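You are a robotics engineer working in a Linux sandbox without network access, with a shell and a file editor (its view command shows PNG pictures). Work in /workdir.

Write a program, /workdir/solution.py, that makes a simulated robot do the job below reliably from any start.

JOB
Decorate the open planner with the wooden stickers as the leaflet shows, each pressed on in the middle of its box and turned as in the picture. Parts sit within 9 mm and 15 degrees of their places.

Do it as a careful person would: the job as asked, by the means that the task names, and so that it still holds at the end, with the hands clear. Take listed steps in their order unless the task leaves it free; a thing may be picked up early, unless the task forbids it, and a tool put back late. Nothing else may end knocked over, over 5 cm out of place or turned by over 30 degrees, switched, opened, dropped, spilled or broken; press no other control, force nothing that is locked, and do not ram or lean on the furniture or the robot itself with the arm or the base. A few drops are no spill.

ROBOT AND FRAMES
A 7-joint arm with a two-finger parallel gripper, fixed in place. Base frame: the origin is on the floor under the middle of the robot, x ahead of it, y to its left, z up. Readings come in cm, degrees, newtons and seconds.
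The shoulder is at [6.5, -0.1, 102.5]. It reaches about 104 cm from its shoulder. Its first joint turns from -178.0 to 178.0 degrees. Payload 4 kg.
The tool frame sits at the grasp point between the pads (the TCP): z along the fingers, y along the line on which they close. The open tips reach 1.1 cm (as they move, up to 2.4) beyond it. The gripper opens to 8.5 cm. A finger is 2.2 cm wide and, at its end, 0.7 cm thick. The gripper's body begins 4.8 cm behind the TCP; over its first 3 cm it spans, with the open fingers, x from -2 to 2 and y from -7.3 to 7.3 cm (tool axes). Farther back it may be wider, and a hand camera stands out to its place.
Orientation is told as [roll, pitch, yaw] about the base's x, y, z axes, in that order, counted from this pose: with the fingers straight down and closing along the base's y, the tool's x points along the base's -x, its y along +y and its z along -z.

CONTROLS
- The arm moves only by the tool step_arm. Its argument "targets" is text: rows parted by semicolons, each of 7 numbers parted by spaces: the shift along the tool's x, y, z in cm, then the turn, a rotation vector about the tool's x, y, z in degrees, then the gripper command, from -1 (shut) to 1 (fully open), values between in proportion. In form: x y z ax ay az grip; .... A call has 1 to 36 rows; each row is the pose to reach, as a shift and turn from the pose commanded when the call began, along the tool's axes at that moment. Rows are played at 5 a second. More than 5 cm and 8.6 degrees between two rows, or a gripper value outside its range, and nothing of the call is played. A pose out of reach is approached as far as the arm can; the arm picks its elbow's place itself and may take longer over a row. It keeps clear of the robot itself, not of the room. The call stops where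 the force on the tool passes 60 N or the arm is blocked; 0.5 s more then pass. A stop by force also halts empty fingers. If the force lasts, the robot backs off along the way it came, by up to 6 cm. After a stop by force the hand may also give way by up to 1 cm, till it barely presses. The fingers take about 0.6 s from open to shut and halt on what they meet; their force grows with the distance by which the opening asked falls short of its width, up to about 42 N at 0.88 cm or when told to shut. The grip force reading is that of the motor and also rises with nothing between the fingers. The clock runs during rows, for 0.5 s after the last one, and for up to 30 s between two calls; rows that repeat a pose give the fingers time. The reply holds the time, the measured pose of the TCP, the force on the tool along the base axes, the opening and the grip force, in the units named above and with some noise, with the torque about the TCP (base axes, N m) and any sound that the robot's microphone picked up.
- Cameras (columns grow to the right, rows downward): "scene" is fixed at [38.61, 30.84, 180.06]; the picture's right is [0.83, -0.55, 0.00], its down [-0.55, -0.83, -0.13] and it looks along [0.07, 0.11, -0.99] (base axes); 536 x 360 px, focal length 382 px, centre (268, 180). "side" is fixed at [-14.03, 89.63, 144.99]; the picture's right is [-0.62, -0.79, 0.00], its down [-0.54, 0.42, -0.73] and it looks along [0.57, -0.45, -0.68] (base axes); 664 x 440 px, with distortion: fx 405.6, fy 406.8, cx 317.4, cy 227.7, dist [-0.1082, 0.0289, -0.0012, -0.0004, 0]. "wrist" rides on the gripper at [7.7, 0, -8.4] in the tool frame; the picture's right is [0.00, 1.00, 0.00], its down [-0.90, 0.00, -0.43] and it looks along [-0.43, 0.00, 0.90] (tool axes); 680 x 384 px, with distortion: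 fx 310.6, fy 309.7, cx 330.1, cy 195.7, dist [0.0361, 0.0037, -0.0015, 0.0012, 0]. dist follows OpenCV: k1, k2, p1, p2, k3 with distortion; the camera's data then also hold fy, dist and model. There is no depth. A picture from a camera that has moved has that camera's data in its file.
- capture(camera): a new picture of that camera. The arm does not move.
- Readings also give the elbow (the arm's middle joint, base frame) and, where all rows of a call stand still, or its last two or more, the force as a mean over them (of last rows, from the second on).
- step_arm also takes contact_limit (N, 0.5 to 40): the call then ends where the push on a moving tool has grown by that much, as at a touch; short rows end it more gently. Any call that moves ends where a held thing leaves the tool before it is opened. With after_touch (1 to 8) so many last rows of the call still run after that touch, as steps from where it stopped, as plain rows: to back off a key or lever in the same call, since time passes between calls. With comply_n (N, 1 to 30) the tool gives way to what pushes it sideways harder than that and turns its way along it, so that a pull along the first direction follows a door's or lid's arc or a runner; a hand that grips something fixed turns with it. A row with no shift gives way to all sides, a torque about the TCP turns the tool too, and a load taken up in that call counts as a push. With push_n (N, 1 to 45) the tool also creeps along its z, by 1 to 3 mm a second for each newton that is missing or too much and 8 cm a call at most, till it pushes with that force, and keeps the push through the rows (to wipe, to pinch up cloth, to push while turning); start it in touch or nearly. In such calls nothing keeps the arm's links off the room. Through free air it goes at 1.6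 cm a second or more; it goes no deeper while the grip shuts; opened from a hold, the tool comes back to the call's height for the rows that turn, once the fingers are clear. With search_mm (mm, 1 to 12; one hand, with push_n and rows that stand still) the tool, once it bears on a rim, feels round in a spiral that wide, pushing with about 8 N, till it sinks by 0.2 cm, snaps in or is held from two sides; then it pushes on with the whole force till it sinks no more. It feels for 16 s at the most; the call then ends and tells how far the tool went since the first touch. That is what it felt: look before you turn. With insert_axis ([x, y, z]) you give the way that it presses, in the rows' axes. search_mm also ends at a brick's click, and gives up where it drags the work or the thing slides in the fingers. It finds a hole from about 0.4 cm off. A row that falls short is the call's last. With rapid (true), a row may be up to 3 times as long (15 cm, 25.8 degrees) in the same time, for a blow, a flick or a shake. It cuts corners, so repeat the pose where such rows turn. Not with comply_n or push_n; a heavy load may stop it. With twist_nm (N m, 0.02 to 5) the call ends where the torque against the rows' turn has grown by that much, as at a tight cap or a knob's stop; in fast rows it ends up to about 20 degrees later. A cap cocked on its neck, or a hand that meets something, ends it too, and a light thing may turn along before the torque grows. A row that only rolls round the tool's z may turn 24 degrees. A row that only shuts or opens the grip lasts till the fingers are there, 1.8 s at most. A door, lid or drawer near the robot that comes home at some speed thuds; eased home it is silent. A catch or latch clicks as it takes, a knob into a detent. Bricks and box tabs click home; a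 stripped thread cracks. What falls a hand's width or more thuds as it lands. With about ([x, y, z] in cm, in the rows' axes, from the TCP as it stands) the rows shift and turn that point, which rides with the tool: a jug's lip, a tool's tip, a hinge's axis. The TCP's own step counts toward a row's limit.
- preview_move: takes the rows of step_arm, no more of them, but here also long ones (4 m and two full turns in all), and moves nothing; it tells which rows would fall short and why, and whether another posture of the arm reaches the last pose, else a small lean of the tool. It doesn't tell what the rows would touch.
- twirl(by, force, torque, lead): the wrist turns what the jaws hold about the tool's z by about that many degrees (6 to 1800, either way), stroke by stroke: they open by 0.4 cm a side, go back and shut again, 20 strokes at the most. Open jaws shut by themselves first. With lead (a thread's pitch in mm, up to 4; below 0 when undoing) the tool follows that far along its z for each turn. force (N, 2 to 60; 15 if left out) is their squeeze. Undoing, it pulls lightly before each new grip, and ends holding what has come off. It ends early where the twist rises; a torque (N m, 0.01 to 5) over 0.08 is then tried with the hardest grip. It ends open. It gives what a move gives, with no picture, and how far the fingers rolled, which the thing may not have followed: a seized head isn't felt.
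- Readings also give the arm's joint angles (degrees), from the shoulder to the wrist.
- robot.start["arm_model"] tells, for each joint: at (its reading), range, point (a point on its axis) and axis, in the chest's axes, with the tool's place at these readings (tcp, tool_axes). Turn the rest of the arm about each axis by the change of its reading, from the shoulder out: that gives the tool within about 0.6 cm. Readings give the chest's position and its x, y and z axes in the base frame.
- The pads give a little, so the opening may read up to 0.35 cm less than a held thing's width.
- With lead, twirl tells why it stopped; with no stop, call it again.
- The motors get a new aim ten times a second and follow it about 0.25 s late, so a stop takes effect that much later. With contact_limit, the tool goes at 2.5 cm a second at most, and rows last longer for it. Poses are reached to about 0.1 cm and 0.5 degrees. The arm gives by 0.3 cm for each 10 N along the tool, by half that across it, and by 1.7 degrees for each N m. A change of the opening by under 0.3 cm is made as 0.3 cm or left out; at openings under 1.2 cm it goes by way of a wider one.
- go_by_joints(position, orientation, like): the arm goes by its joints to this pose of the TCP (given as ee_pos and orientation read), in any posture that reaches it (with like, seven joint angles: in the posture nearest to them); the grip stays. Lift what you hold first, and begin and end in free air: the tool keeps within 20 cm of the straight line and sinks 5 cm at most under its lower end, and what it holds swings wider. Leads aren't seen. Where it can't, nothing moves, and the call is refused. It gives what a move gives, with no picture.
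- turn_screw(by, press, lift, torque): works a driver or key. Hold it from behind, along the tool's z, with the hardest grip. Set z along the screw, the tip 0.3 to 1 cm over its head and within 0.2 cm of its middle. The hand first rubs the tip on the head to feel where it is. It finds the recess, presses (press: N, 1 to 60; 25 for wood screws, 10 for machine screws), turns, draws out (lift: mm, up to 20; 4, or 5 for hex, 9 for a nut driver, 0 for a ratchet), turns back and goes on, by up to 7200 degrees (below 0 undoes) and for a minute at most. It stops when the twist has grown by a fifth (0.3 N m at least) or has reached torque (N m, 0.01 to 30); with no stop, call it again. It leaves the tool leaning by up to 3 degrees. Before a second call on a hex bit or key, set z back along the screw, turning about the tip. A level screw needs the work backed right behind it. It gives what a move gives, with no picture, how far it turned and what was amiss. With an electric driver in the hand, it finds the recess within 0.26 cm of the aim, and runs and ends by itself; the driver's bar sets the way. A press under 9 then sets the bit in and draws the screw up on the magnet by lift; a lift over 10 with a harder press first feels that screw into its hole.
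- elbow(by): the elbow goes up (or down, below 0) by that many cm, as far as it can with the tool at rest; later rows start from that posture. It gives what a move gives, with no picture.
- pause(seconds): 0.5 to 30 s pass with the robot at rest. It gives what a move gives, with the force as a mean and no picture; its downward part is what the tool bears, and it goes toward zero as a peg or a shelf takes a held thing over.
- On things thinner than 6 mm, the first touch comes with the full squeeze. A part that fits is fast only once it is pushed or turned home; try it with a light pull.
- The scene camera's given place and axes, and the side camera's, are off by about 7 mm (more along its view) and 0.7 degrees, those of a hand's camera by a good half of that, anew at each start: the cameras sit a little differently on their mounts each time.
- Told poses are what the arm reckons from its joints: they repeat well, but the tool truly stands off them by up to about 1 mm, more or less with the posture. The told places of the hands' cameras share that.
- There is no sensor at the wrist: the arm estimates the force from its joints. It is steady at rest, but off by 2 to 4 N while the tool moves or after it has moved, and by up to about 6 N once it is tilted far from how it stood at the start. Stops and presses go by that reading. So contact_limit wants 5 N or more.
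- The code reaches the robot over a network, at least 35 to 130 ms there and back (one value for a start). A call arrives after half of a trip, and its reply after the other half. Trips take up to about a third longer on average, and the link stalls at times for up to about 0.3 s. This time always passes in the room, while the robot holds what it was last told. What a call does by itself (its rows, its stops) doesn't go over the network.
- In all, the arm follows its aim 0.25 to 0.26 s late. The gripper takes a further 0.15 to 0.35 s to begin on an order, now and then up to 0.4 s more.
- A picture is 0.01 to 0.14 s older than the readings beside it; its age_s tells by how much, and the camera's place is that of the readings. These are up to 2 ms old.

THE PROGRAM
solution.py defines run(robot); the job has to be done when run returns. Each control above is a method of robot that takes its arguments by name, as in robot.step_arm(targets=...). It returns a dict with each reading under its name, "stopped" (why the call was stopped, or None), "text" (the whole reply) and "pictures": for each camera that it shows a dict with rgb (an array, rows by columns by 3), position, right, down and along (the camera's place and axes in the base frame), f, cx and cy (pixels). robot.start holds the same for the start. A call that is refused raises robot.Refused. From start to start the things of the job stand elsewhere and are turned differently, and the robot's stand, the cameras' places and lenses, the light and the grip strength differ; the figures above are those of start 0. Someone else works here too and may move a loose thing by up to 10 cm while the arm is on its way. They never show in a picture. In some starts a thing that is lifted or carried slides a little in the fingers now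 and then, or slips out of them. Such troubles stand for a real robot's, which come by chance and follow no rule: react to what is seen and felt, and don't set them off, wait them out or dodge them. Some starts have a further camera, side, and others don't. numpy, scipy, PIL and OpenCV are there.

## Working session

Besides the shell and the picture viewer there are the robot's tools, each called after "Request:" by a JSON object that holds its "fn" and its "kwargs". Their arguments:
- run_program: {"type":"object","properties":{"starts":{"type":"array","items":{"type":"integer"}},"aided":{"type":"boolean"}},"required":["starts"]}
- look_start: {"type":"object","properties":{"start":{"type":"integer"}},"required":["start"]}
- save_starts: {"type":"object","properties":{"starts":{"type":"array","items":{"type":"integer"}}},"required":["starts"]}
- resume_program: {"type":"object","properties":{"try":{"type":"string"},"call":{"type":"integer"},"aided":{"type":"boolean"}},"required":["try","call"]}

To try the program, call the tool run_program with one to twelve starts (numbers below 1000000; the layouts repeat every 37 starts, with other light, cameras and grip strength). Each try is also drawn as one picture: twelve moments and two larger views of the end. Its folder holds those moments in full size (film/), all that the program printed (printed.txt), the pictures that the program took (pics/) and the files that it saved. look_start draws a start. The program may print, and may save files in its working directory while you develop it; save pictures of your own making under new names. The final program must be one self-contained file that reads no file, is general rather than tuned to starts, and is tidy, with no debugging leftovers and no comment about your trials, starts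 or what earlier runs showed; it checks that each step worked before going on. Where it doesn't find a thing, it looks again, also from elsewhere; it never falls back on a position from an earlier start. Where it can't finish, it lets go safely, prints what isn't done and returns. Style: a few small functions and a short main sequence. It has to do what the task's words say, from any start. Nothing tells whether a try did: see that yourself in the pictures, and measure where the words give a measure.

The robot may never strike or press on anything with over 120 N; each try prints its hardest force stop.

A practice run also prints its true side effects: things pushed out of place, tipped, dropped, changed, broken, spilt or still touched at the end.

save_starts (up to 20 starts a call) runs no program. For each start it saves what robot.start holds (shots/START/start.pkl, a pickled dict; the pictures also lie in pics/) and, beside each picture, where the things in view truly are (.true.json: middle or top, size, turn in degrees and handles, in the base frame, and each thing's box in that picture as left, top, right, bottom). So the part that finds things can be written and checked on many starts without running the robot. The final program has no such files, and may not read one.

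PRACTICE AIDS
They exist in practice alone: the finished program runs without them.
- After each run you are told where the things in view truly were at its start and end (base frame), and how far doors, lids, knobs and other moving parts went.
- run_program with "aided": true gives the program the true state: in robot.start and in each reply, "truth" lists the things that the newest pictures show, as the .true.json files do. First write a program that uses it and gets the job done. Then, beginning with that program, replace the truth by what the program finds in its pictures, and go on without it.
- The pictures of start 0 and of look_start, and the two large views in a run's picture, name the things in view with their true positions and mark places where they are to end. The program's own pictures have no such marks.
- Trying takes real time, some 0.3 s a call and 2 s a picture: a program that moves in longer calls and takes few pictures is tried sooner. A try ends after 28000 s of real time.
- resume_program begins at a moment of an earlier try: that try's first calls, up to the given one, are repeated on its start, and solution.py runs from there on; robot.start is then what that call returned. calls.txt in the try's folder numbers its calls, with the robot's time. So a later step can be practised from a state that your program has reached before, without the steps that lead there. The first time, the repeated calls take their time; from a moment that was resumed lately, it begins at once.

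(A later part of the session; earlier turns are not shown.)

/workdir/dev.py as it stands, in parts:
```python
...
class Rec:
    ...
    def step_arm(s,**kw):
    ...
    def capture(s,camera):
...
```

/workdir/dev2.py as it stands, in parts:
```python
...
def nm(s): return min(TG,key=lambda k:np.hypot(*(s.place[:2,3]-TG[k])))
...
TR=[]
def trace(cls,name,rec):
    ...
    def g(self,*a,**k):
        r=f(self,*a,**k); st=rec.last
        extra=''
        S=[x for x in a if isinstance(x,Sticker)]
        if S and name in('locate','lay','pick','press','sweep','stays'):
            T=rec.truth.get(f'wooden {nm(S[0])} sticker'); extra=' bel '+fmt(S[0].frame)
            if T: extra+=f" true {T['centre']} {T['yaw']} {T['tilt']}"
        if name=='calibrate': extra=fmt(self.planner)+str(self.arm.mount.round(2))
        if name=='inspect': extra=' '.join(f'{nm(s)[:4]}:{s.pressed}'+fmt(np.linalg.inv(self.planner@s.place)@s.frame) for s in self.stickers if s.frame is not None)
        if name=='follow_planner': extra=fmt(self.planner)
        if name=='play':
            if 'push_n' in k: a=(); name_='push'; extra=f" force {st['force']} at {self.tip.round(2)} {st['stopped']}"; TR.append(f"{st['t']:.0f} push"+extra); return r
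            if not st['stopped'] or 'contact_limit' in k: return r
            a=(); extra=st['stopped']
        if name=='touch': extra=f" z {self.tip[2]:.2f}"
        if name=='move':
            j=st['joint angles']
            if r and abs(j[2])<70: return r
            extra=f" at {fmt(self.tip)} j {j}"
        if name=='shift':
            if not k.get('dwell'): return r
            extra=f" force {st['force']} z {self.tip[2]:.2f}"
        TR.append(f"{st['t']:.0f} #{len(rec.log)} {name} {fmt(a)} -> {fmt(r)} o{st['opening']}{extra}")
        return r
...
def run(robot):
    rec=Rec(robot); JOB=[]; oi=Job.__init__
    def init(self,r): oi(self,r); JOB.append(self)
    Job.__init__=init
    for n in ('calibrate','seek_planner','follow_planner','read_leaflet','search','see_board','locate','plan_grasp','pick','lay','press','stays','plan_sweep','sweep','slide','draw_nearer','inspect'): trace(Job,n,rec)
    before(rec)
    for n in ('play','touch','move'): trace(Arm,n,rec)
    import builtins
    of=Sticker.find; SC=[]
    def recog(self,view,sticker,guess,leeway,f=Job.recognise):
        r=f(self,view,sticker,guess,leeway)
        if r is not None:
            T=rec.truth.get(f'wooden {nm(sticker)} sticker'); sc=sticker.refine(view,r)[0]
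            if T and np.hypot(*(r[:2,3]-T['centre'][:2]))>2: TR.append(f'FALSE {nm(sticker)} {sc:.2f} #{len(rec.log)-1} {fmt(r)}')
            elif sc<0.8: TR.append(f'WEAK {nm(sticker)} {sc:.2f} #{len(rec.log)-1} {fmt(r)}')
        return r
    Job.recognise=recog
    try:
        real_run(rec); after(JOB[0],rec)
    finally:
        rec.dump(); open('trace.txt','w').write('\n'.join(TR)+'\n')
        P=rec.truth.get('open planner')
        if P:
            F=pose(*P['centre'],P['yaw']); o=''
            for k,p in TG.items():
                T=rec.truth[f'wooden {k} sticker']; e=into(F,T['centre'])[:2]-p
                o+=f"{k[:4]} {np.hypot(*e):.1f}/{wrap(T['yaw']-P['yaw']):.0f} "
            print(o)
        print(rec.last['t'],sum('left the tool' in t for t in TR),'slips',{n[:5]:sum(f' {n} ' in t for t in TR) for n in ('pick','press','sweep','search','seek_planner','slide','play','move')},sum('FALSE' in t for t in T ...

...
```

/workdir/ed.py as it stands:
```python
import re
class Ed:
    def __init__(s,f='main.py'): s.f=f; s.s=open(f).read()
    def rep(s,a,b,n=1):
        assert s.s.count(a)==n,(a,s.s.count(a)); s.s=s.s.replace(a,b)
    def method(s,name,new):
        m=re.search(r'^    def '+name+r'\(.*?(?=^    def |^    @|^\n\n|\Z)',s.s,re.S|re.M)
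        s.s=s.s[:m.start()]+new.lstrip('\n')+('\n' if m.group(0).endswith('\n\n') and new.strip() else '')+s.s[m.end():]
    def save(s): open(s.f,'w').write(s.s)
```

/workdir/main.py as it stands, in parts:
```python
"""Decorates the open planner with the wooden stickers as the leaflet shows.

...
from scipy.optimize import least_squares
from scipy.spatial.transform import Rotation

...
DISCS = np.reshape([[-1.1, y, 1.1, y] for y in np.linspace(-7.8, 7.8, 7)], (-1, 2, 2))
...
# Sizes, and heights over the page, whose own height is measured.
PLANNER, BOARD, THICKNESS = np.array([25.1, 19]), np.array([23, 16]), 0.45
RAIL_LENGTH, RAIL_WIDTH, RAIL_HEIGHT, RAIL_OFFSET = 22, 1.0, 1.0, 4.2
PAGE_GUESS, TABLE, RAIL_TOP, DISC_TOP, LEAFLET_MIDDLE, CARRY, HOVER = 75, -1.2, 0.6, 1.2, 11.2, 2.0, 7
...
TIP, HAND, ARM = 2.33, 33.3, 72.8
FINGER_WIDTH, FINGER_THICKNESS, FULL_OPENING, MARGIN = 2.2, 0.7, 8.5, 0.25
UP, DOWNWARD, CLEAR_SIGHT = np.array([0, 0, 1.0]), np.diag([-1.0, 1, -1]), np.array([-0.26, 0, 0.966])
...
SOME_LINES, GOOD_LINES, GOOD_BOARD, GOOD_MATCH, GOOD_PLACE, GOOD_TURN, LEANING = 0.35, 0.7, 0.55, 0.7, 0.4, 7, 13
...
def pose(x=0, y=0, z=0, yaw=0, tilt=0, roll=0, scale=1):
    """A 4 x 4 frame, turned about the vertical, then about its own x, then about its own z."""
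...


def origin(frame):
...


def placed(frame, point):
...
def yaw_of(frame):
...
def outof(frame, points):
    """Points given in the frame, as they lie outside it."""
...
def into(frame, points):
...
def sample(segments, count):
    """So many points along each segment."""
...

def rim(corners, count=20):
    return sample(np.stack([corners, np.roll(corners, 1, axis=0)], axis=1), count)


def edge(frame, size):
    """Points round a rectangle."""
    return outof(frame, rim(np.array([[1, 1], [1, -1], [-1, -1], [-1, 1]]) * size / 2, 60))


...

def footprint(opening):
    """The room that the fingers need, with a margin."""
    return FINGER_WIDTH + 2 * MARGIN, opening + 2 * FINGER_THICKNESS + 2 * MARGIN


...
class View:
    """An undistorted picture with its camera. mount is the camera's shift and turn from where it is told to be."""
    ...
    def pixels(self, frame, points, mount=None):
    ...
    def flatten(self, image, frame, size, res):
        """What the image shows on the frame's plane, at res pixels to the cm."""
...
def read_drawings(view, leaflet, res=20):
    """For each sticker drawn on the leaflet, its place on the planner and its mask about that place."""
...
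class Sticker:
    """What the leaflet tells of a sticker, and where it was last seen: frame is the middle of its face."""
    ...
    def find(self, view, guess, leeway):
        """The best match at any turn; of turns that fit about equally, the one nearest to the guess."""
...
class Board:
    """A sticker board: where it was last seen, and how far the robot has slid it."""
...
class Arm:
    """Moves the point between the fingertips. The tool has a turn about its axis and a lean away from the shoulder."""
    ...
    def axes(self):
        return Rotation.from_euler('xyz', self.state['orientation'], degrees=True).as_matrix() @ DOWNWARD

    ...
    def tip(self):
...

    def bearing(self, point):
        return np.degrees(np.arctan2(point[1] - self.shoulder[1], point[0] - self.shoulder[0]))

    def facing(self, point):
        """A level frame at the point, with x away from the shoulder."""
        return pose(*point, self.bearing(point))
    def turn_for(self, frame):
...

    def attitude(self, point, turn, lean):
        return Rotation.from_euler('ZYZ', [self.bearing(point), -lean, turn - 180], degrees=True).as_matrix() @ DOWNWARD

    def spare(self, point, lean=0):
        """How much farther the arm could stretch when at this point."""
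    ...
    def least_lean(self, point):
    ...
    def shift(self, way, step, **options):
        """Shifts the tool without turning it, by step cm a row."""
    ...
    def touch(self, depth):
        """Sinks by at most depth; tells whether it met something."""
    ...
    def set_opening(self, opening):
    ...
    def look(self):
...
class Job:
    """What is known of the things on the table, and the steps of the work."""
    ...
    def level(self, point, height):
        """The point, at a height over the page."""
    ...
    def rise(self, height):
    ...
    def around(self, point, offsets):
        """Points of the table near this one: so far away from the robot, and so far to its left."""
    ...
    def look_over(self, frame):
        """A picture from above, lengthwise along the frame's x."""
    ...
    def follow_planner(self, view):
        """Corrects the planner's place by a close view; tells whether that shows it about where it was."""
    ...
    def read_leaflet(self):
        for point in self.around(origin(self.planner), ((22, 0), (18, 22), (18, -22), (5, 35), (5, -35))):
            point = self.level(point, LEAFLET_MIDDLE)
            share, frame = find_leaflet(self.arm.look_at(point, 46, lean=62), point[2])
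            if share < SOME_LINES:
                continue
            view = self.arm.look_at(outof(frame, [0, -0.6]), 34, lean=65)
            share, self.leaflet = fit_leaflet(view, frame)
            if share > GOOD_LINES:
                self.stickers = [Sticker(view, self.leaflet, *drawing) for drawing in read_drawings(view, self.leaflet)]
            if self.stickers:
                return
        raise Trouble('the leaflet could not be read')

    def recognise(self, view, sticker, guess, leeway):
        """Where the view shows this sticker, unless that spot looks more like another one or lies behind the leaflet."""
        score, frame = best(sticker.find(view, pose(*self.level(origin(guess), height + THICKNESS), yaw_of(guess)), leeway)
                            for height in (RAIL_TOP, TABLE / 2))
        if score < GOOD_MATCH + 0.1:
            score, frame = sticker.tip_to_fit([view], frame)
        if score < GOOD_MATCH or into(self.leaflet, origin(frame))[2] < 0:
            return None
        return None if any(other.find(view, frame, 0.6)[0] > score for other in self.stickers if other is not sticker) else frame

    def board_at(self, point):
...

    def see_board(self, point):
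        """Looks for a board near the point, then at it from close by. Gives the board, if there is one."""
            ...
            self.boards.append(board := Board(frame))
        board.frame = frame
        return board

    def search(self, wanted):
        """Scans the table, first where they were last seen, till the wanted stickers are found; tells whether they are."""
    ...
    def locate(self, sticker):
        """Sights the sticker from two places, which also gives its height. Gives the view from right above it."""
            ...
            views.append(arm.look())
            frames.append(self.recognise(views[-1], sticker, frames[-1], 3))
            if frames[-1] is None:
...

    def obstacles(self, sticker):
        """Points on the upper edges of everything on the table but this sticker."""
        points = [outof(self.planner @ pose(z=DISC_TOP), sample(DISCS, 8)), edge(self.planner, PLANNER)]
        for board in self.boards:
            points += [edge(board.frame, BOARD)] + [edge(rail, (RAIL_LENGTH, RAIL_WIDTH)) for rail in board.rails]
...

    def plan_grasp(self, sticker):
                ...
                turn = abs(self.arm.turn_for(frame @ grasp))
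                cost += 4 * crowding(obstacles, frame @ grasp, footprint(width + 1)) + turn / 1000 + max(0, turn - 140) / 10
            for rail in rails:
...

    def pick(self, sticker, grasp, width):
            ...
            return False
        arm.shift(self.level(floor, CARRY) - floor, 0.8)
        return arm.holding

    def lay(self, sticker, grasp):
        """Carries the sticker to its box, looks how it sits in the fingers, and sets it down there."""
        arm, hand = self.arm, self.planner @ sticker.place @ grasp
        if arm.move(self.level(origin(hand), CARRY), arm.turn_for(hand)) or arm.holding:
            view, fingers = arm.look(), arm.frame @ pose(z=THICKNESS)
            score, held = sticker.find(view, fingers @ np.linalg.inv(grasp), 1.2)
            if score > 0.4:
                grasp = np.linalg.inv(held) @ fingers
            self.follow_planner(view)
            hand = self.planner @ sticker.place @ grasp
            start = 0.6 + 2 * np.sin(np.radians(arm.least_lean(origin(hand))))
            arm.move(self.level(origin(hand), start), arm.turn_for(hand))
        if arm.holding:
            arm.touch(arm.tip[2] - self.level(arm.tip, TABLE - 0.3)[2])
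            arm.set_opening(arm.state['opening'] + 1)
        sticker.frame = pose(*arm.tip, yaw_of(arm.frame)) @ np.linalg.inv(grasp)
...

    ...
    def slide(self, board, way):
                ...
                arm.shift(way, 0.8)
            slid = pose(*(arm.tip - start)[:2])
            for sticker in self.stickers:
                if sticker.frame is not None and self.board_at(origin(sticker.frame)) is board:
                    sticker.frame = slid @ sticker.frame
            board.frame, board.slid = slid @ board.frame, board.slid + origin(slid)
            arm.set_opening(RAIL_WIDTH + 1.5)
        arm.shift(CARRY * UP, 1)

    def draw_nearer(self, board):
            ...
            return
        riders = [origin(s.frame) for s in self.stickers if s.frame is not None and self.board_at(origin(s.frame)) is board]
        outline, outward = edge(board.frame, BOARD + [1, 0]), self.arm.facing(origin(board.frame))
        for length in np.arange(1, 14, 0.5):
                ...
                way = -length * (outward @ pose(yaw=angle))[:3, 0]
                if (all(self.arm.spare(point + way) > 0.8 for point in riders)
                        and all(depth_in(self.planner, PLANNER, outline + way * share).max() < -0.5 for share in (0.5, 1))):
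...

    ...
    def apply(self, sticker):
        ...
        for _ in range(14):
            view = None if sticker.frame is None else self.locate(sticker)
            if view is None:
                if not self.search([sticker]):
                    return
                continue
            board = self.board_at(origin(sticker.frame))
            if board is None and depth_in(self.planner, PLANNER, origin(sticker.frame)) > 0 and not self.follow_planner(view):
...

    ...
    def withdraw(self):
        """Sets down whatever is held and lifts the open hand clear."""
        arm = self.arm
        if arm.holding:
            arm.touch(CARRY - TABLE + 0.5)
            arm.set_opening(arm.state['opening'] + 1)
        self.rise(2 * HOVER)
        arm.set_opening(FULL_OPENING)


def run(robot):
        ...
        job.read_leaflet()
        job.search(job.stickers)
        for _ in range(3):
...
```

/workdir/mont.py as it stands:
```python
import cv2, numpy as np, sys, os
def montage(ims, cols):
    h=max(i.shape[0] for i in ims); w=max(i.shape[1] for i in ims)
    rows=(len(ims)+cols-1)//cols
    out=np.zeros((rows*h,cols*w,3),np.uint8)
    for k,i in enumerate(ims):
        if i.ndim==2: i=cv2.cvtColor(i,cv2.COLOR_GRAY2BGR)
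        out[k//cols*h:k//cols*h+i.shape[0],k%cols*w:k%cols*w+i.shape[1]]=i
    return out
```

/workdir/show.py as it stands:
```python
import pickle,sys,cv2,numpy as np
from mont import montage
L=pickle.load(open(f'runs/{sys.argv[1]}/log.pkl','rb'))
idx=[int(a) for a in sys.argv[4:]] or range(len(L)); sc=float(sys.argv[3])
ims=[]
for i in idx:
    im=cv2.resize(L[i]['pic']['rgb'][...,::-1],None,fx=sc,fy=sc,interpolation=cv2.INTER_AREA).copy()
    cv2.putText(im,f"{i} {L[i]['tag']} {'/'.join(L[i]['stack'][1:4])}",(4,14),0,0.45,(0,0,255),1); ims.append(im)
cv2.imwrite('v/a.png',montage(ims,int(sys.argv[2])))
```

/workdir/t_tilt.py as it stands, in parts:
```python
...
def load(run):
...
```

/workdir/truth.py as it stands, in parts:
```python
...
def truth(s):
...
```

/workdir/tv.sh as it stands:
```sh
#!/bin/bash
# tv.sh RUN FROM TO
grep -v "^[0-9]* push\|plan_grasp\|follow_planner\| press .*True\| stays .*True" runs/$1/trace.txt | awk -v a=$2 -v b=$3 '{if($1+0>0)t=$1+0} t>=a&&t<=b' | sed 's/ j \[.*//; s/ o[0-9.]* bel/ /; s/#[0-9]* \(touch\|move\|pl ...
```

```bash
cd /workdir && for r in 031_start16 031_start17; do tail -8 runs/$r/trace.txt | cut -c1-250; echo; done; ./tv.sh 031_start16 1180 1240; grep FALSE runs/031_start1[67]/trace.txt | cut -c1-100; python show.py 031_start16 3 0.7 121 123 125 32 33 68
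```

```text
2230 #263 move ([22.7, -12.6, 82.2]) -> True o8.5 at [22.7, -12.6, 82.1] j [-94.4, 30.8, -76.1, 142.6, 48.7, 40.7, -57.3]
FALSE llama 0.73 #263 <14.3 -16.3 76.34 132>t25
2234 #264 move ([14.3, -16.3, 82.2]) -> False o8.5 at [18.6, -14.5, 82.4] j [-108.8, 37.4, -86.7, 144.9, 54.3, 48.2, -68.9]
2234 #265 locate (llama) -> None o8.5 bel <16.9 -16.5 76.25 169>t16 true [18.0, 70.4, 75.0] -28.0 0
2238 #265 move ([15.6, -14.7, 102.7] 0 10) -> True o8.5 at [15.6, -14.7, 102.7] j [-149.7, 42.1, -147.4, 124.8, 30.0, 87.2, -61.0]
2240 #266 move ([24.3, -20.3, 90.0] -8.54 0) -> True o8.5 at [24.2, -20.3, 89.9] j [-111.0, 33.5, -89.9, 125.0, 39.1, 61.9, -56.7]
2240 #267 see_board ([16.9, -16.5, 75.2]) -> None o8.5
2241 #267 move ([16.4, -16.0, 90.4] 0.00 0) -> True o8.5 at [16.4, -15.9, 90.4] j [-136.5, 35.1, -111.8, 136.1, 36.6, 63.4, -54.3]

FALSE llama 0.73 #309 <-22.3 8.3 76.26 -130>t18
2662 #310 search ((llama)) -> True o8.53
2671 #310 move ([-24.3, 1.6, 82.2]) -> False o8.53 at [-23.8, 10.2, 85.4] j [109.3, 60.1, -96.8, 123.1, 61.3, 79.4, -69.8]
2671 #311 locate (llama) -> None o8.53 bel <-22.3 8.3 76.26 -130>t18 true [15.0, 67.7, 75.0] -25.0 0
2674 #311 move ([-20.2, 7.7, 102.6] 0 10) -> False o8.53 at [-23.0, 9.7, 89.1] j [105.7, 56.3, -103.5, 123.3, 57.0, 80.6, -68.7]
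2678 #312 move ([-19.7, 23.0, 90.0] -81.34 0) -> True o8.53 at [-19.7, 22.9, 90.1] j [85.2, 46.5, -89.3, 113.7, 49.1, 73.5, -135.6]
2678 #313 see_board ([-22.3, 8.3, 75.2]) -> None o8.53
2682 #313 move ([-21.6, 8.1, 90.4] 0.00 0) -> True o8.53 at [-21.6, 8.1, 90.3] j [109.1, 59.1, -108.5, 122.7, 54.7, 87.4, -72.4]

1183 #122 sweep (lilac) -> None  <38.7 45.9 76.04 -55>t27 true [37.6, 46.5, 75.4] -61.0 0
1188 #124 locate (lilac) -> view  <37.6 46.4 75.63 -61> true [37.6, 46.5, 75.4] -61.0 0
1199 touch (1.50) -> True o3.94 z 76.08
1199 #124 pick (lilac <-0.1 -0.1 0.00 -65> 2.65) -> False  <37.6 46.4 75.63 -61> true [37.6, 46.5, 75.4] -61.0 0
1204 #126 locate (lilac) -> view  <37.6 46.4 75.56 -61> true [37.6, 46.5, 75.4] -61.0 0
1212 touch (1.50) -> True o3.94 z 76.06
1212 #126 pick (lilac <-0.1 -0.1 0.00 -65> 2.65) -> False  <37.6 46.4 75.56 -61> true [37.6, 46.5, 75.4] -61.0 0
1218 #128 locate (lilac) -> view  <37.5 46.3 75.41 -61> true [37.6, 46.5, 75.4] -61.0 0
1218 plan_sweep (lilac) -> (<35.4 48.4 75.11 -45> [2.1, -2.1, 0.0]) o3.86
1228 touch (1.20) -> True o0.0 z 75.67
1233 #128 sweep (lilac) -> None  <38.6 45.3 75.41 -61> true [37.6, 46.4, 75.4] -61.0 0
1238 #130 locate (lilac) -> view  <37.7 46.4 75.72 -61> true [37.6, 46.4, 75.4] -61.0 0
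runs/031_start16/trace.txt:FALSE llama 0.74 #33 <4.7 48.8 75.09 179>t18
runs/031_start16/trace.txt:FALSE llama 0.73 #195 <50.3 24.3 76.31 -151>t27
runs/031_start16/trace.txt:FALSE llama 0.73 #233 <52.0 37.4 75.08 -146>t16
runs/031_start16/trace.txt:FALSE llama 0.71 #247 <14.9 33.8 76.25 147>t9
runs/031_start16/trace.txt:FALSE llama 0.72 #248 <12.8 30.6 76.30 152>t25
runs/031_start16/trace.txt:FALSE llama 0.73 #252 <23.6 19.7 76.31 -114>t27
runs/031_start16/trace.txt:FALSE llama 0.74 #253 <23.6 15.6 75.12 -129>t25
runs/031_start16/trace.txt:FALSE llama 0.73 #257 <24.9 3.3 76.33 -144>t25
runs/031_start16/trace.txt:FALSE llama 0.74 #258 <23.9 1.1 76.31 -165>t27
runs/031_start16/trace.txt:FALSE llama 0.74 #259 <23.3 -0.6 76.31 -169>t27
runs/031_start16/trace.txt:FALSE llama 0.74 #262 <16.9 -16.5 76.25 169>t16
runs/031_start16/trace.txt:FALSE llama 0.73 #263 <14.3 -16.3 76.34 132>t25
runs/031_start17/trace.txt:FALSE llama 0.72 #177 <8.1 30.3 76.24 155>t16
runs/031_start17/trace.txt:FALSE llama 0.71 #269 <47.2 36.0 76.21 -70>t18
runs/031_start17/trace.txt:FALSE llama 0.72 #281 <47.3 36.0 76.18 -77>t16
runs/031_start17/trace.txt:FALSE llama 0.73 #299 <-20.8 40.4 76.26 -165>t18
runs/031_start17/trace.txt:FALSE llama 0.75 #300 <-20.0 36.7 76.26 -155>t18
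runs/031_start17/trace.txt:FALSE llama 0.75 #304 <-24.0 24.5 76.26 -148>t18
runs/031_start17/trace.txt:FALSE llama 0.72 #305 <-21.2 23.5 76.53 -36>t42
runs/031_start17/trace.txt:FALSE llama 0.73 #309 <-22.3 8.3 76.26 -130>t18
```

View /workdir/v/a.png

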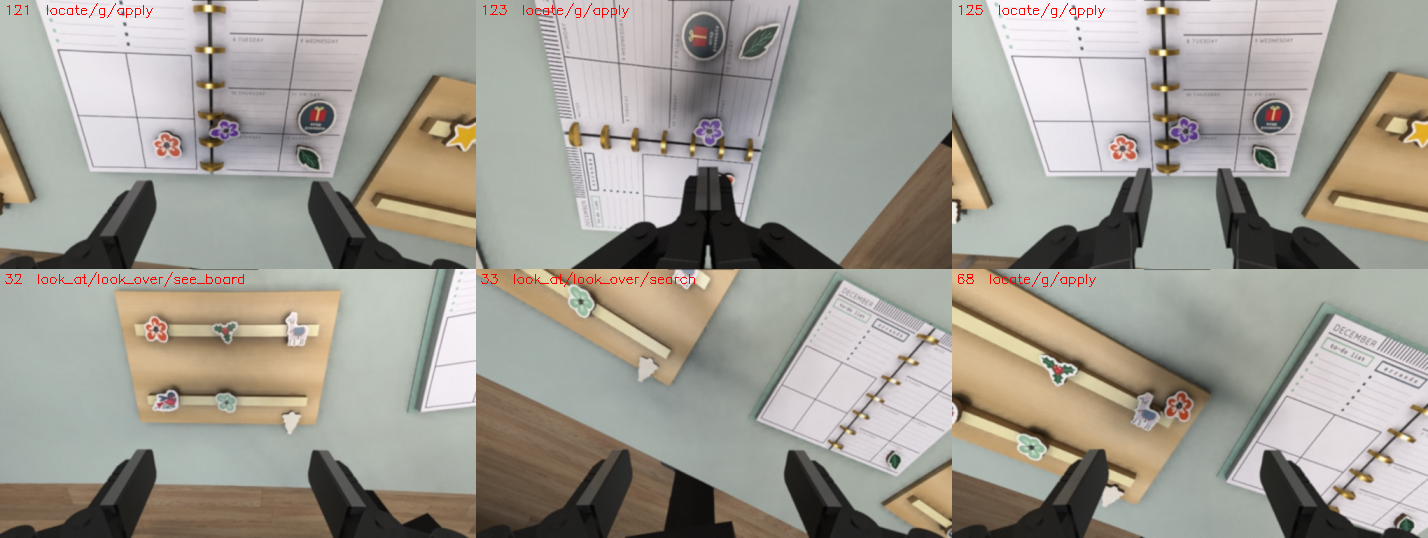

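```bash
cd /workdir && cp main.py main_v3.py && python - <<'EOF'
from ed import Ed
e=Ed(); rep=e.rep; method=e.method
rep("from scipy.spatial.transform","from scipy.sparse.csgraph import dijkstra\nfrom scipy.spatial import KDTree\nfrom scipy.spatial.transform")
rep("""def rim(corners, count=20):""","""def resample(values, along, at):
    return np.column_stack([np.interp(at, along, column) for column in values.T])


def rim(corners, count=20):""")
rep("""def footprint(opening):""","""def highest(obstacles, points, radius, floor):
    \"\"\"For each point, the height of the highest obstacle within radius, or the floor.\"\"\"
    return np.array([obstacles[near, 2].max(initial=floor) for near in KDTree(obstacles[:, :2]).query_ball_point(points, radius)])


def cheapest_path(points, costs, start, goal, stride):
    \"\"\"The points on the cheapest way from start to goal; costs are per cm.\"\"\"
    tree = KDTree(points)
    strides = tree.sparse_distance_matrix(tree, stride).tocsr().multiply(costs)
    onward = dijkstra(strides, indices=tree.query(goal)[1], return_predecessors=True)[1]
    path = [tree.query(start)[1]]
    while onward[path[-1]] >= 0:
        path.append(onward[path[-1]])
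    return np.vstack([start, points[path[1:-1]], goal])


def footprint(opening):""")
method('bearing','''
    def bearing(self, point):
        x, y, _ = np.transpose(point - self.shoulder)
        return np.degrees(np.arctan2(y, x))
''')
method('attitude','''
    def attitude(self, point, turn, lean):
        return Rotation.from_euler('ZYZ', np.transpose([self.bearing(point), -lean, turn - 180]), degrees=True).as_matrix() @ DOWNWARD
''')
method('move','''
    def move(self, points, turn=None, lean=None):
        """Goes to a point, or through several, leaning no more than it must unless told to; tells whether it got there."""
        path, axes = np.vstack([self.tip, points]), self.axes
        lean_now = np.degrees(np.arctan2(self.facing(path[0])[:3, 0] @ axes[:, 2], -axes[2, 2]))
        turn_now = -yaw_of(self.attitude(path[0], 0, lean_now).T @ axes)
        turn, lean = turn_now if turn is None else turn, self.least_lean(path[-1]) if lean is None else lean
        along = np.append(0, np.cumsum(np.linalg.norm(np.diff(path, axis=0), axis=1)))
        path = resample(path, along, np.linspace(0, along[-1], 200))
        attitudes = self.attitude(path, *np.linspace([turn_now, lean_now], [turn, lean], 200).T)
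        rows = np.column_stack([(path - TIP * attitudes[:, :, 2] - self.state['ee_pos']) @ axes,
                                Rotation.from_matrix(axes.T @ attitudes).as_rotvec(degrees=True)])
        rows[0] = 0
        steps = np.linalg.norm(np.diff(rows, axis=0).reshape(-1, 2, 3), axis=2) / [1.5 if self.holding else 3.8, 7.5]
        along = np.append(0, np.cumsum(steps.max(1)))
        ticks = np.linspace(0, along[-1], int(along[-1]) + 2)[1:]
        if not self.play(resample(rows, along, ticks[:20])):
            return False
        if len(ticks) > 20 and (np.linalg.norm(self.tip - path[0]) > 1 or not np.allclose(self.axes, axes, atol=0.1)):
            return self.move(path[along > ticks[19]], turn, lean)
        return np.linalg.norm(self.tip - path[-1]) < 0.8
''')
rep("""        if score < GOOD_MATCH or into(self.leaflet, origin(frame))[2] < 0:
            return None
""","""        row, fingertips = (view.pixels(at, np.zeros(2))[1] for at in (frame, self.arm.frame))
        if score < GOOD_MATCH or row > fingertips or into(self.leaflet, origin(frame))[2] < 0:
            return None
""")
rep("unless that spot looks more like another one or lies behind the leaflet.","unless that spot looks more like another one, or is on the hand or the leaflet.")
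method('search','''
    def scan(self, first):
        """Yields close views of the table, each with the frame it is taken of: these points, the boards, and all round."""
        rest = self.around(origin(self.planner), ((-4, -29), (-4, 29), (0, 0), (-14, -42), (-14, 42), (8, -24), (8, 24), (-15, 0)))
        for count, point in enumerate([*first, *rest]):
            board = self.see_board(point)
            middle = self.arm.facing(point) @ pose(yaw=-90) if board is None or count < len(first) else board.frame
            yield self.look_over(middle), middle

    def survey(self):
        for view, middle in self.scan([]):
            for sticker in self.stickers:
                if sticker.frame is None:
                    sticker.frame = self.recognise(view, sticker, middle, 16)
            if all(sticker.frame is not None for sticker in self.stickers):
                return
''')
rep("""    def obstacles(self, sticker):""","""    def seek(self, sticker):
        \"\"\"Locates the sticker where it was last seen, or else wherever a scan shows it. Gives the view from above it.\"\"\"
        last = sticker.frame
        if last is not None and (view := self.locate(sticker)):
            return view
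        for view, middle in self.scan([] if last is None else [self.level(origin(last), 0)]):
            sticker.frame = self.recognise(view, sticker, middle if last is None else placed(last, origin(middle)), 16)
            if sticker.frame is not None and (view := self.locate(sticker)):
                return view
        sticker.frame = None

    def obstacles(self, sticker):""")
rep("sticker, frames[-1], 3))","sticker, frames[-1], 4))")
rep("""        points = [outof(self.planner @ pose(z=DISC_TOP), sample(DISCS, 8)), edge(self.planner, PLANNER)]
""","""        points = [edge(self.planner, PLANNER)] + [edge(self.planner @ pose(*disc.mean(0), DISC_TOP), DISC) for disc in DISCS]
""")
rep("PLANNER, BOARD, THICKNESS = np.array([25.1, 19]), np.array([23, 16]), 0.45","PLANNER, BOARD, DISC, THICKNESS = np.array([25.1, 19]), np.array([23, 16]), np.array([2.4, 0.4]), 0.45")
rep("* size / 2, 60))","* size / 2, int(3 * max(size))))")
rep("footprint(width + 1))","footprint(width + 1.2))",2)
rep("footprint(width + 1.2)) < MARGIN:","footprint(width + 1.2)) < MARGIN / 2:")
rep("""        arm.shift(self.level(floor, CARRY) - floor, 0.8)
        return arm.holding
""","""        arm.shift(0.6 * UP, 0.3)
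        return arm.holding

    def carry(self, sticker, grasp):
        \"\"\"Takes the held sticker over its box: low, and over flat ground as far as can be, so that a slip does no harm.\"\"\"
        arm, obstacles, hand = self.arm, self.obstacles(sticker), self.planner @ sticker.place @ grasp
        ends, table, page = np.array([arm.tip, origin(hand)])[:, :2], self.level(arm.tip, TABLE)[2], self.planner[2, 3]
        grid = ends.mean(0) + np.array(list(product(np.arange(-45, 45, 1.2), repeat=2)))
        too_far = np.linalg.norm(grid - arm.shoulder[:2], axis=1) > np.linalg.norm(ends - arm.shoulder[:2], axis=1).max() + 1.5
        path = cheapest_path(grid, 1 + 4 * (highest(obstacles, grid, 1.8, table) - table) + 20 * too_far, *ends, 1.8)
        clearance = 0.55 + 2 * np.sin(np.radians(arm.least_lean(origin(hand))))
        path = np.column_stack([path, highest(obstacles, path, 4, page) + clearance])
        if path[0, 2] < arm.tip[2] + 0.2 or arm.move(path[0]):
            arm.move(path[1:], arm.turn_for(hand))
        return arm.holding
""")
method('lay','''
    def lay(self, sticker, grasp):
        """Carries the sticker to its box, looks how it sits in the fingers, and sets it down there."""
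        arm = self.arm
        if self.carry(sticker, grasp):
            view, fingers = arm.look(), arm.frame @ pose(z=THICKNESS)
            score, held = sticker.find(view, fingers @ np.linalg.inv(grasp), 1.2)
            if score > 0.4:
                grasp = np.linalg.inv(held) @ fingers
            self.follow_planner(view)
            if self.carry(sticker, grasp):
                self.set_down()
        sticker.frame = pose(*arm.tip, yaw_of(arm.frame)) @ np.linalg.inv(grasp)
        arm.shift(CARRY * UP, 0.8)
''')
rep("""    def lay(self, sticker, grasp):""","""    def set_down(self):
        self.arm.touch(min(self.arm.tip[2] - self.level(self.arm.tip, TABLE - 0.3)[2], 4))
        self.arm.set_opening(self.arm.state['opening'] + 1)

    def lay(self, sticker, grasp):""")
rep("""        arm = self.arm
        if arm.holding:
            arm.touch(CARRY - TABLE + 0.5)
            arm.set_opening(arm.state['opening'] + 1)
        self.rise(2 * HOVER)
        arm.set_opening(FULL_OPENING)
""","""        if self.arm.holding:
            self.set_down()
        self.rise(2 * HOVER)
        self.arm.set_opening(FULL_OPENING)
""")
rep("""            view = None if sticker.frame is None else self.locate(sticker)
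            if view is None:
                if not self.search([sticker]):
                    return
                continue
""","""            view = self.seek(sticker)
            if view is None:
                return
""")
rep("job.search(job.stickers)","job.survey()")
rep("""                self.stickers = [Sticker(view, self.leaflet, *drawing) for drawing in read_drawings(view, self.leaflet)]
""","""                drawings = sorted(read_drawings(view, self.leaflet), key=lambda drawing: abs(origin(drawing[0])[0]))
                self.stickers = [Sticker(view, self.leaflet, *drawing) for drawing in drawings]
""")
rep("""        board.frame = frame
        return board
""","""        self.relocate(board, frame @ pose(yaw=180 * round((yaw_of(board.frame) - yaw_of(frame)) / 180)))
        return board
""")
rep("""    def see_board(self, point):""","""    def riders(self, board):
        return [sticker for sticker in self.stickers if sticker.frame is not None and self.board_at(origin(sticker.frame)) is board]

    def relocate(self, board, frame):
        for sticker in self.riders(board):
            sticker.frame = frame @ np.linalg.inv(board.frame) @ sticker.frame
        board.frame = frame

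    def see_board(self, point):""")
rep("""            slid = pose(*(arm.tip - start)[:2])
            for sticker in self.stickers:
                if sticker.frame is not None and self.board_at(origin(sticker.frame)) is board:
                    sticker.frame = slid @ sticker.frame
            board.frame, board.slid = slid @ board.frame, board.slid + origin(slid)
""","""            slid = pose(*(arm.tip - start)[:2])
            self.relocate(board, slid @ board.frame)
            board.slid += origin(slid)
""")
rep("""        riders = [origin(s.frame) for s in self.stickers if s.frame is not None and self.board_at(origin(s.frame)) is board]
""","")
rep("self.arm.spare(point + way) > 0.8 for point in riders","self.arm.spare(origin(sticker.frame) + way) > 0.8 for sticker in self.riders(board)")
e.save()
e=Ed('dev2.py')
e.rep("'read_leaflet','search',","'read_leaflet','survey',"); e.rep("('pick','press','sweep','search',","('pick','press','sweep','see_board',")
e.rep("""        if name=='move':
""","""        if name=='move':
            a=(np.atleast_2d(a[0])[-1],*a[1:])
"""); e.save()
EOF
cat > x_drop.py <<'EOF'

import sys
def before(rec):
    rng=np.random.default_rng(int(abs(rec.start['pictures']['scene']['position'][0])*1000)+SEED); done={}; op=Arm.play
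    def play(self,rows,**k):
        f=sys._getframe(1); st=[]
        while f: st.append(f); f=f.f_back
        lay=[f for f in st if f.f_code.co_name=='carry']; mv=[f for f in st if f.f_code.co_name=='move']
        if lay and mv and self.holding and len(rows)>3:
            s=lay[0].f_locals['sticker']; left=len(mv[0].f_locals['ticks'])
            if done.get(s,0)<TIMES and rng.random()<len(rows)/left:
                done[s]=done.get(s,0)+1; n=int(rng.integers(0,len(rows)-1)); g=2*(self.state['opening']+0.7)/8.5-1
                rows=list(rows[:n+3]); rows+=rows[-1:]*3
                self.state=self.robot.step_arm(targets='; '.join(' '.join(f'{v:.3f}' for v in (*r,-1 if i<n else g)) for i,r in enumerate(rows)))
                self.state=self.robot.step_arm(targets=f'0 0 -2 0 0 0 {g}; 0 0 -2 0 0 0 {g}; 0 0 -2 0 0 0 -1; 0 0 -2 0 0 0 -1; 0 0 -2 0 0 0 -1')
                self.robot.capture(camera='wrist')
                T=rec.truth[f'wooden {nm(s)} sticker']; TR.append(f"DROP {nm(s)} {T['centre']} tilt {T['tilt']} o{self.state['opening']}"); DR.append(f"{nm(s)[:4]}:{T['centre'][2]}/{T['tilt']}")
                return False
        return op(self,rows,**k)
    Arm.play=play
DR=[]; SEED=0; TIMES=2
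def after(job,rec): print(*DR)
EOF
cat > t_route.py <<'EOF'
from t_tilt import *
import json,glob
L,V,S,t=load(sys.argv[1]); T=L[14]['truth']
class A(Arm):
    def __init__(s): s.shoulder=np.array([6.5,-0.1,102.5]); s.opening=0; s.state={'opening':2.5,'orientation':[0,0,0]}; s.paths=[]
    def move(s,p,turn=None,lean=None): s.paths.append(np.atleast_2d(p)); return True
job=Job.__new__(Job); job.arm=A(); P=T['open planner']; job.planner=pose(*P['centre'],P['yaw'])
job.boards=[Board(pose(*T[k]['centre'][:2],74.8,T[k]['yaw'])) for k in T if 'board' in k]
job.stickers=sorted(S.values(),key=lambda s:abs(s.place[0,3]))
for k,s in S.items(): c=T[f'wooden {k} sticker']; s.frame=pose(*c['centre'][:2],76.25,c['yaw'])
ims=[]
for s in job.stickers:
    job.arm.state['ee_pos']=origin(s.frame)+[0,0,TIP+0.15]; job.arm.paths=[]; t0=time.time(); job.carry(s,pose()); p=np.vstack(job.arm.paths)
    im=np.full((420,480,3),255,np.uint8); px=lambda q:(int((q[0]+10)*5.5),int(420-(q[1]-2)*5))
    for o in job.obstacles(s): cv2.circle(im,px(o),0,(0,0,0),-1)
    for q in p: h=q[2]-75.2; cv2.circle(im,px(q),2,(0,180,0) if h<0.7 else (255,0,0) if h<1.25 else (0,0,255),-1)
    cv2.putText(im,f'{nm(s)} {len(p)} {time.time()-t0:.2f}s',(4,14),0,0.5,(0,0,255),1); ims.append(im); s.pressed=True
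from mont import montage
cv2.imwrite('v/a.png',montage(ims,4))
EOF
python t_route.py 031_start16
```

```text
(no output)
```

View /workdir/v/a.png

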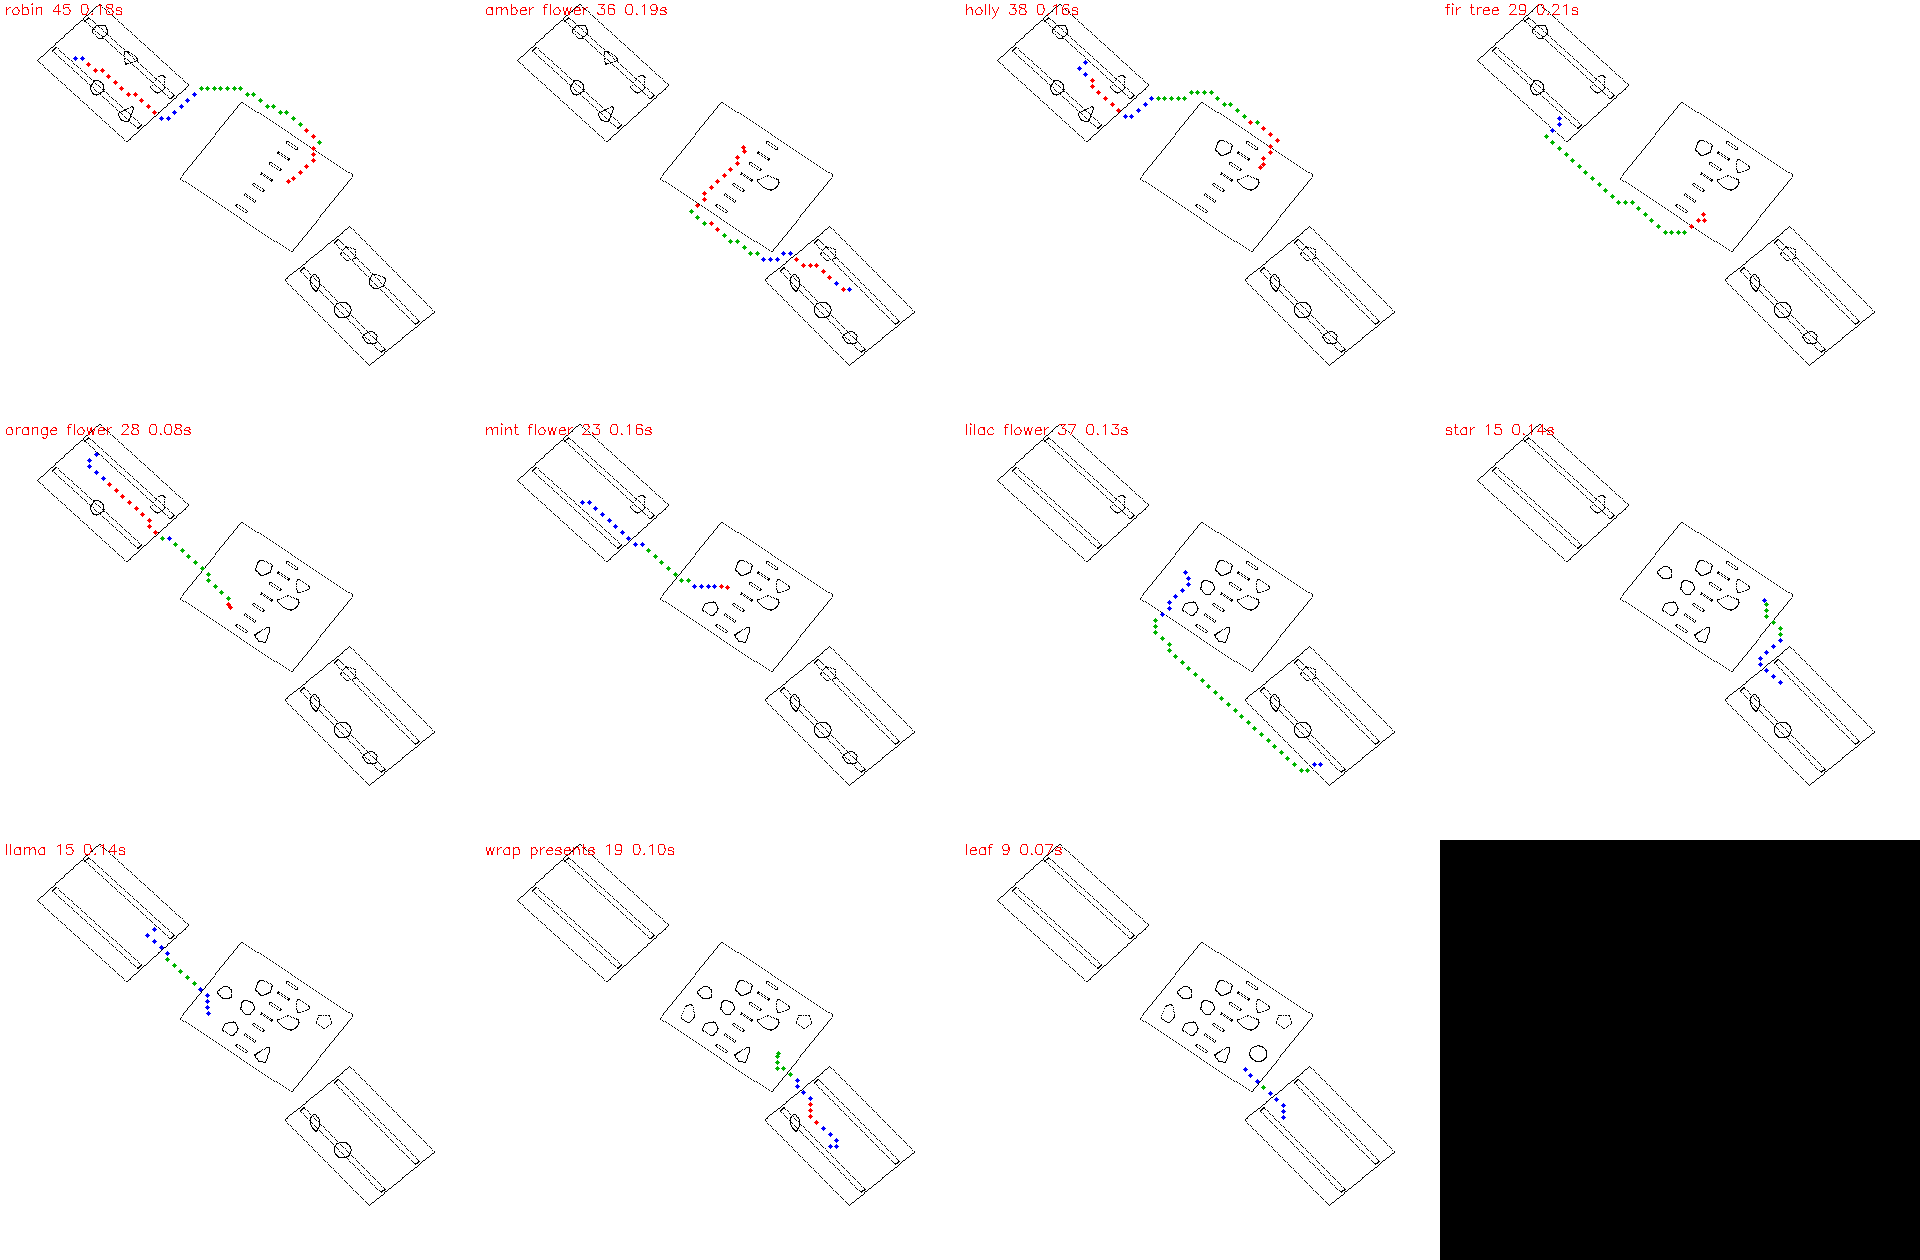

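```bash
cd /workdir && python - <<'EOF'
import json,glob,numpy as np,pickle,cv2
from main import *
o=[]
for n in range(37):
    T={}
    for f in glob.glob(f'shots/{n}/pics/*.true.json'):
        d=json.load(open(f))
        for t in (d if isinstance(d,list) else d.get('things',d)): T[t['name']]=t
    st=pickle.load(open(f'shots/{n}/start.pkl','rb')); v=View(st['pictures']['scene'],np.zeros(6))
    P=T['open planner']; Lf=T.get('sticker leaflet')
    if not Lf: o.append(f'{n}:-'); continue
    F=pose(*Lf['centre'],Lf['yaw']); d=-into(F,P['centre'])[1]
    G=pose(*P['centre'][:2],74,Lf['yaw']); fl=v.flatten(v.wood,G@pose(0,-22),(16,16),4)
    prof=np.median(fl,1); k=np.argmax(np.abs(prof[4:]-prof[:-4]))+2
    o.append(f"{n}:{d:.1f}/{14+k/4:.0f}")
print(*o); print(Lf)
EOF
```

```text
0:- 1:30.9/25 2:- 3:- 4:- 5:- 6:- 7:- 8:- 9:- 10:- 11:- 12:- 13:- 14:29.3/20 15:- 16:- 17:- 18:- 19:- 20:- 21:- 22:- 23:- 24:- 25:- 26:27.2/27 27:- 28:- 29:- 30:28.5/29 31:31.0/26 32:- 33:35.5/18 34:- 35:- 36:-
None
```

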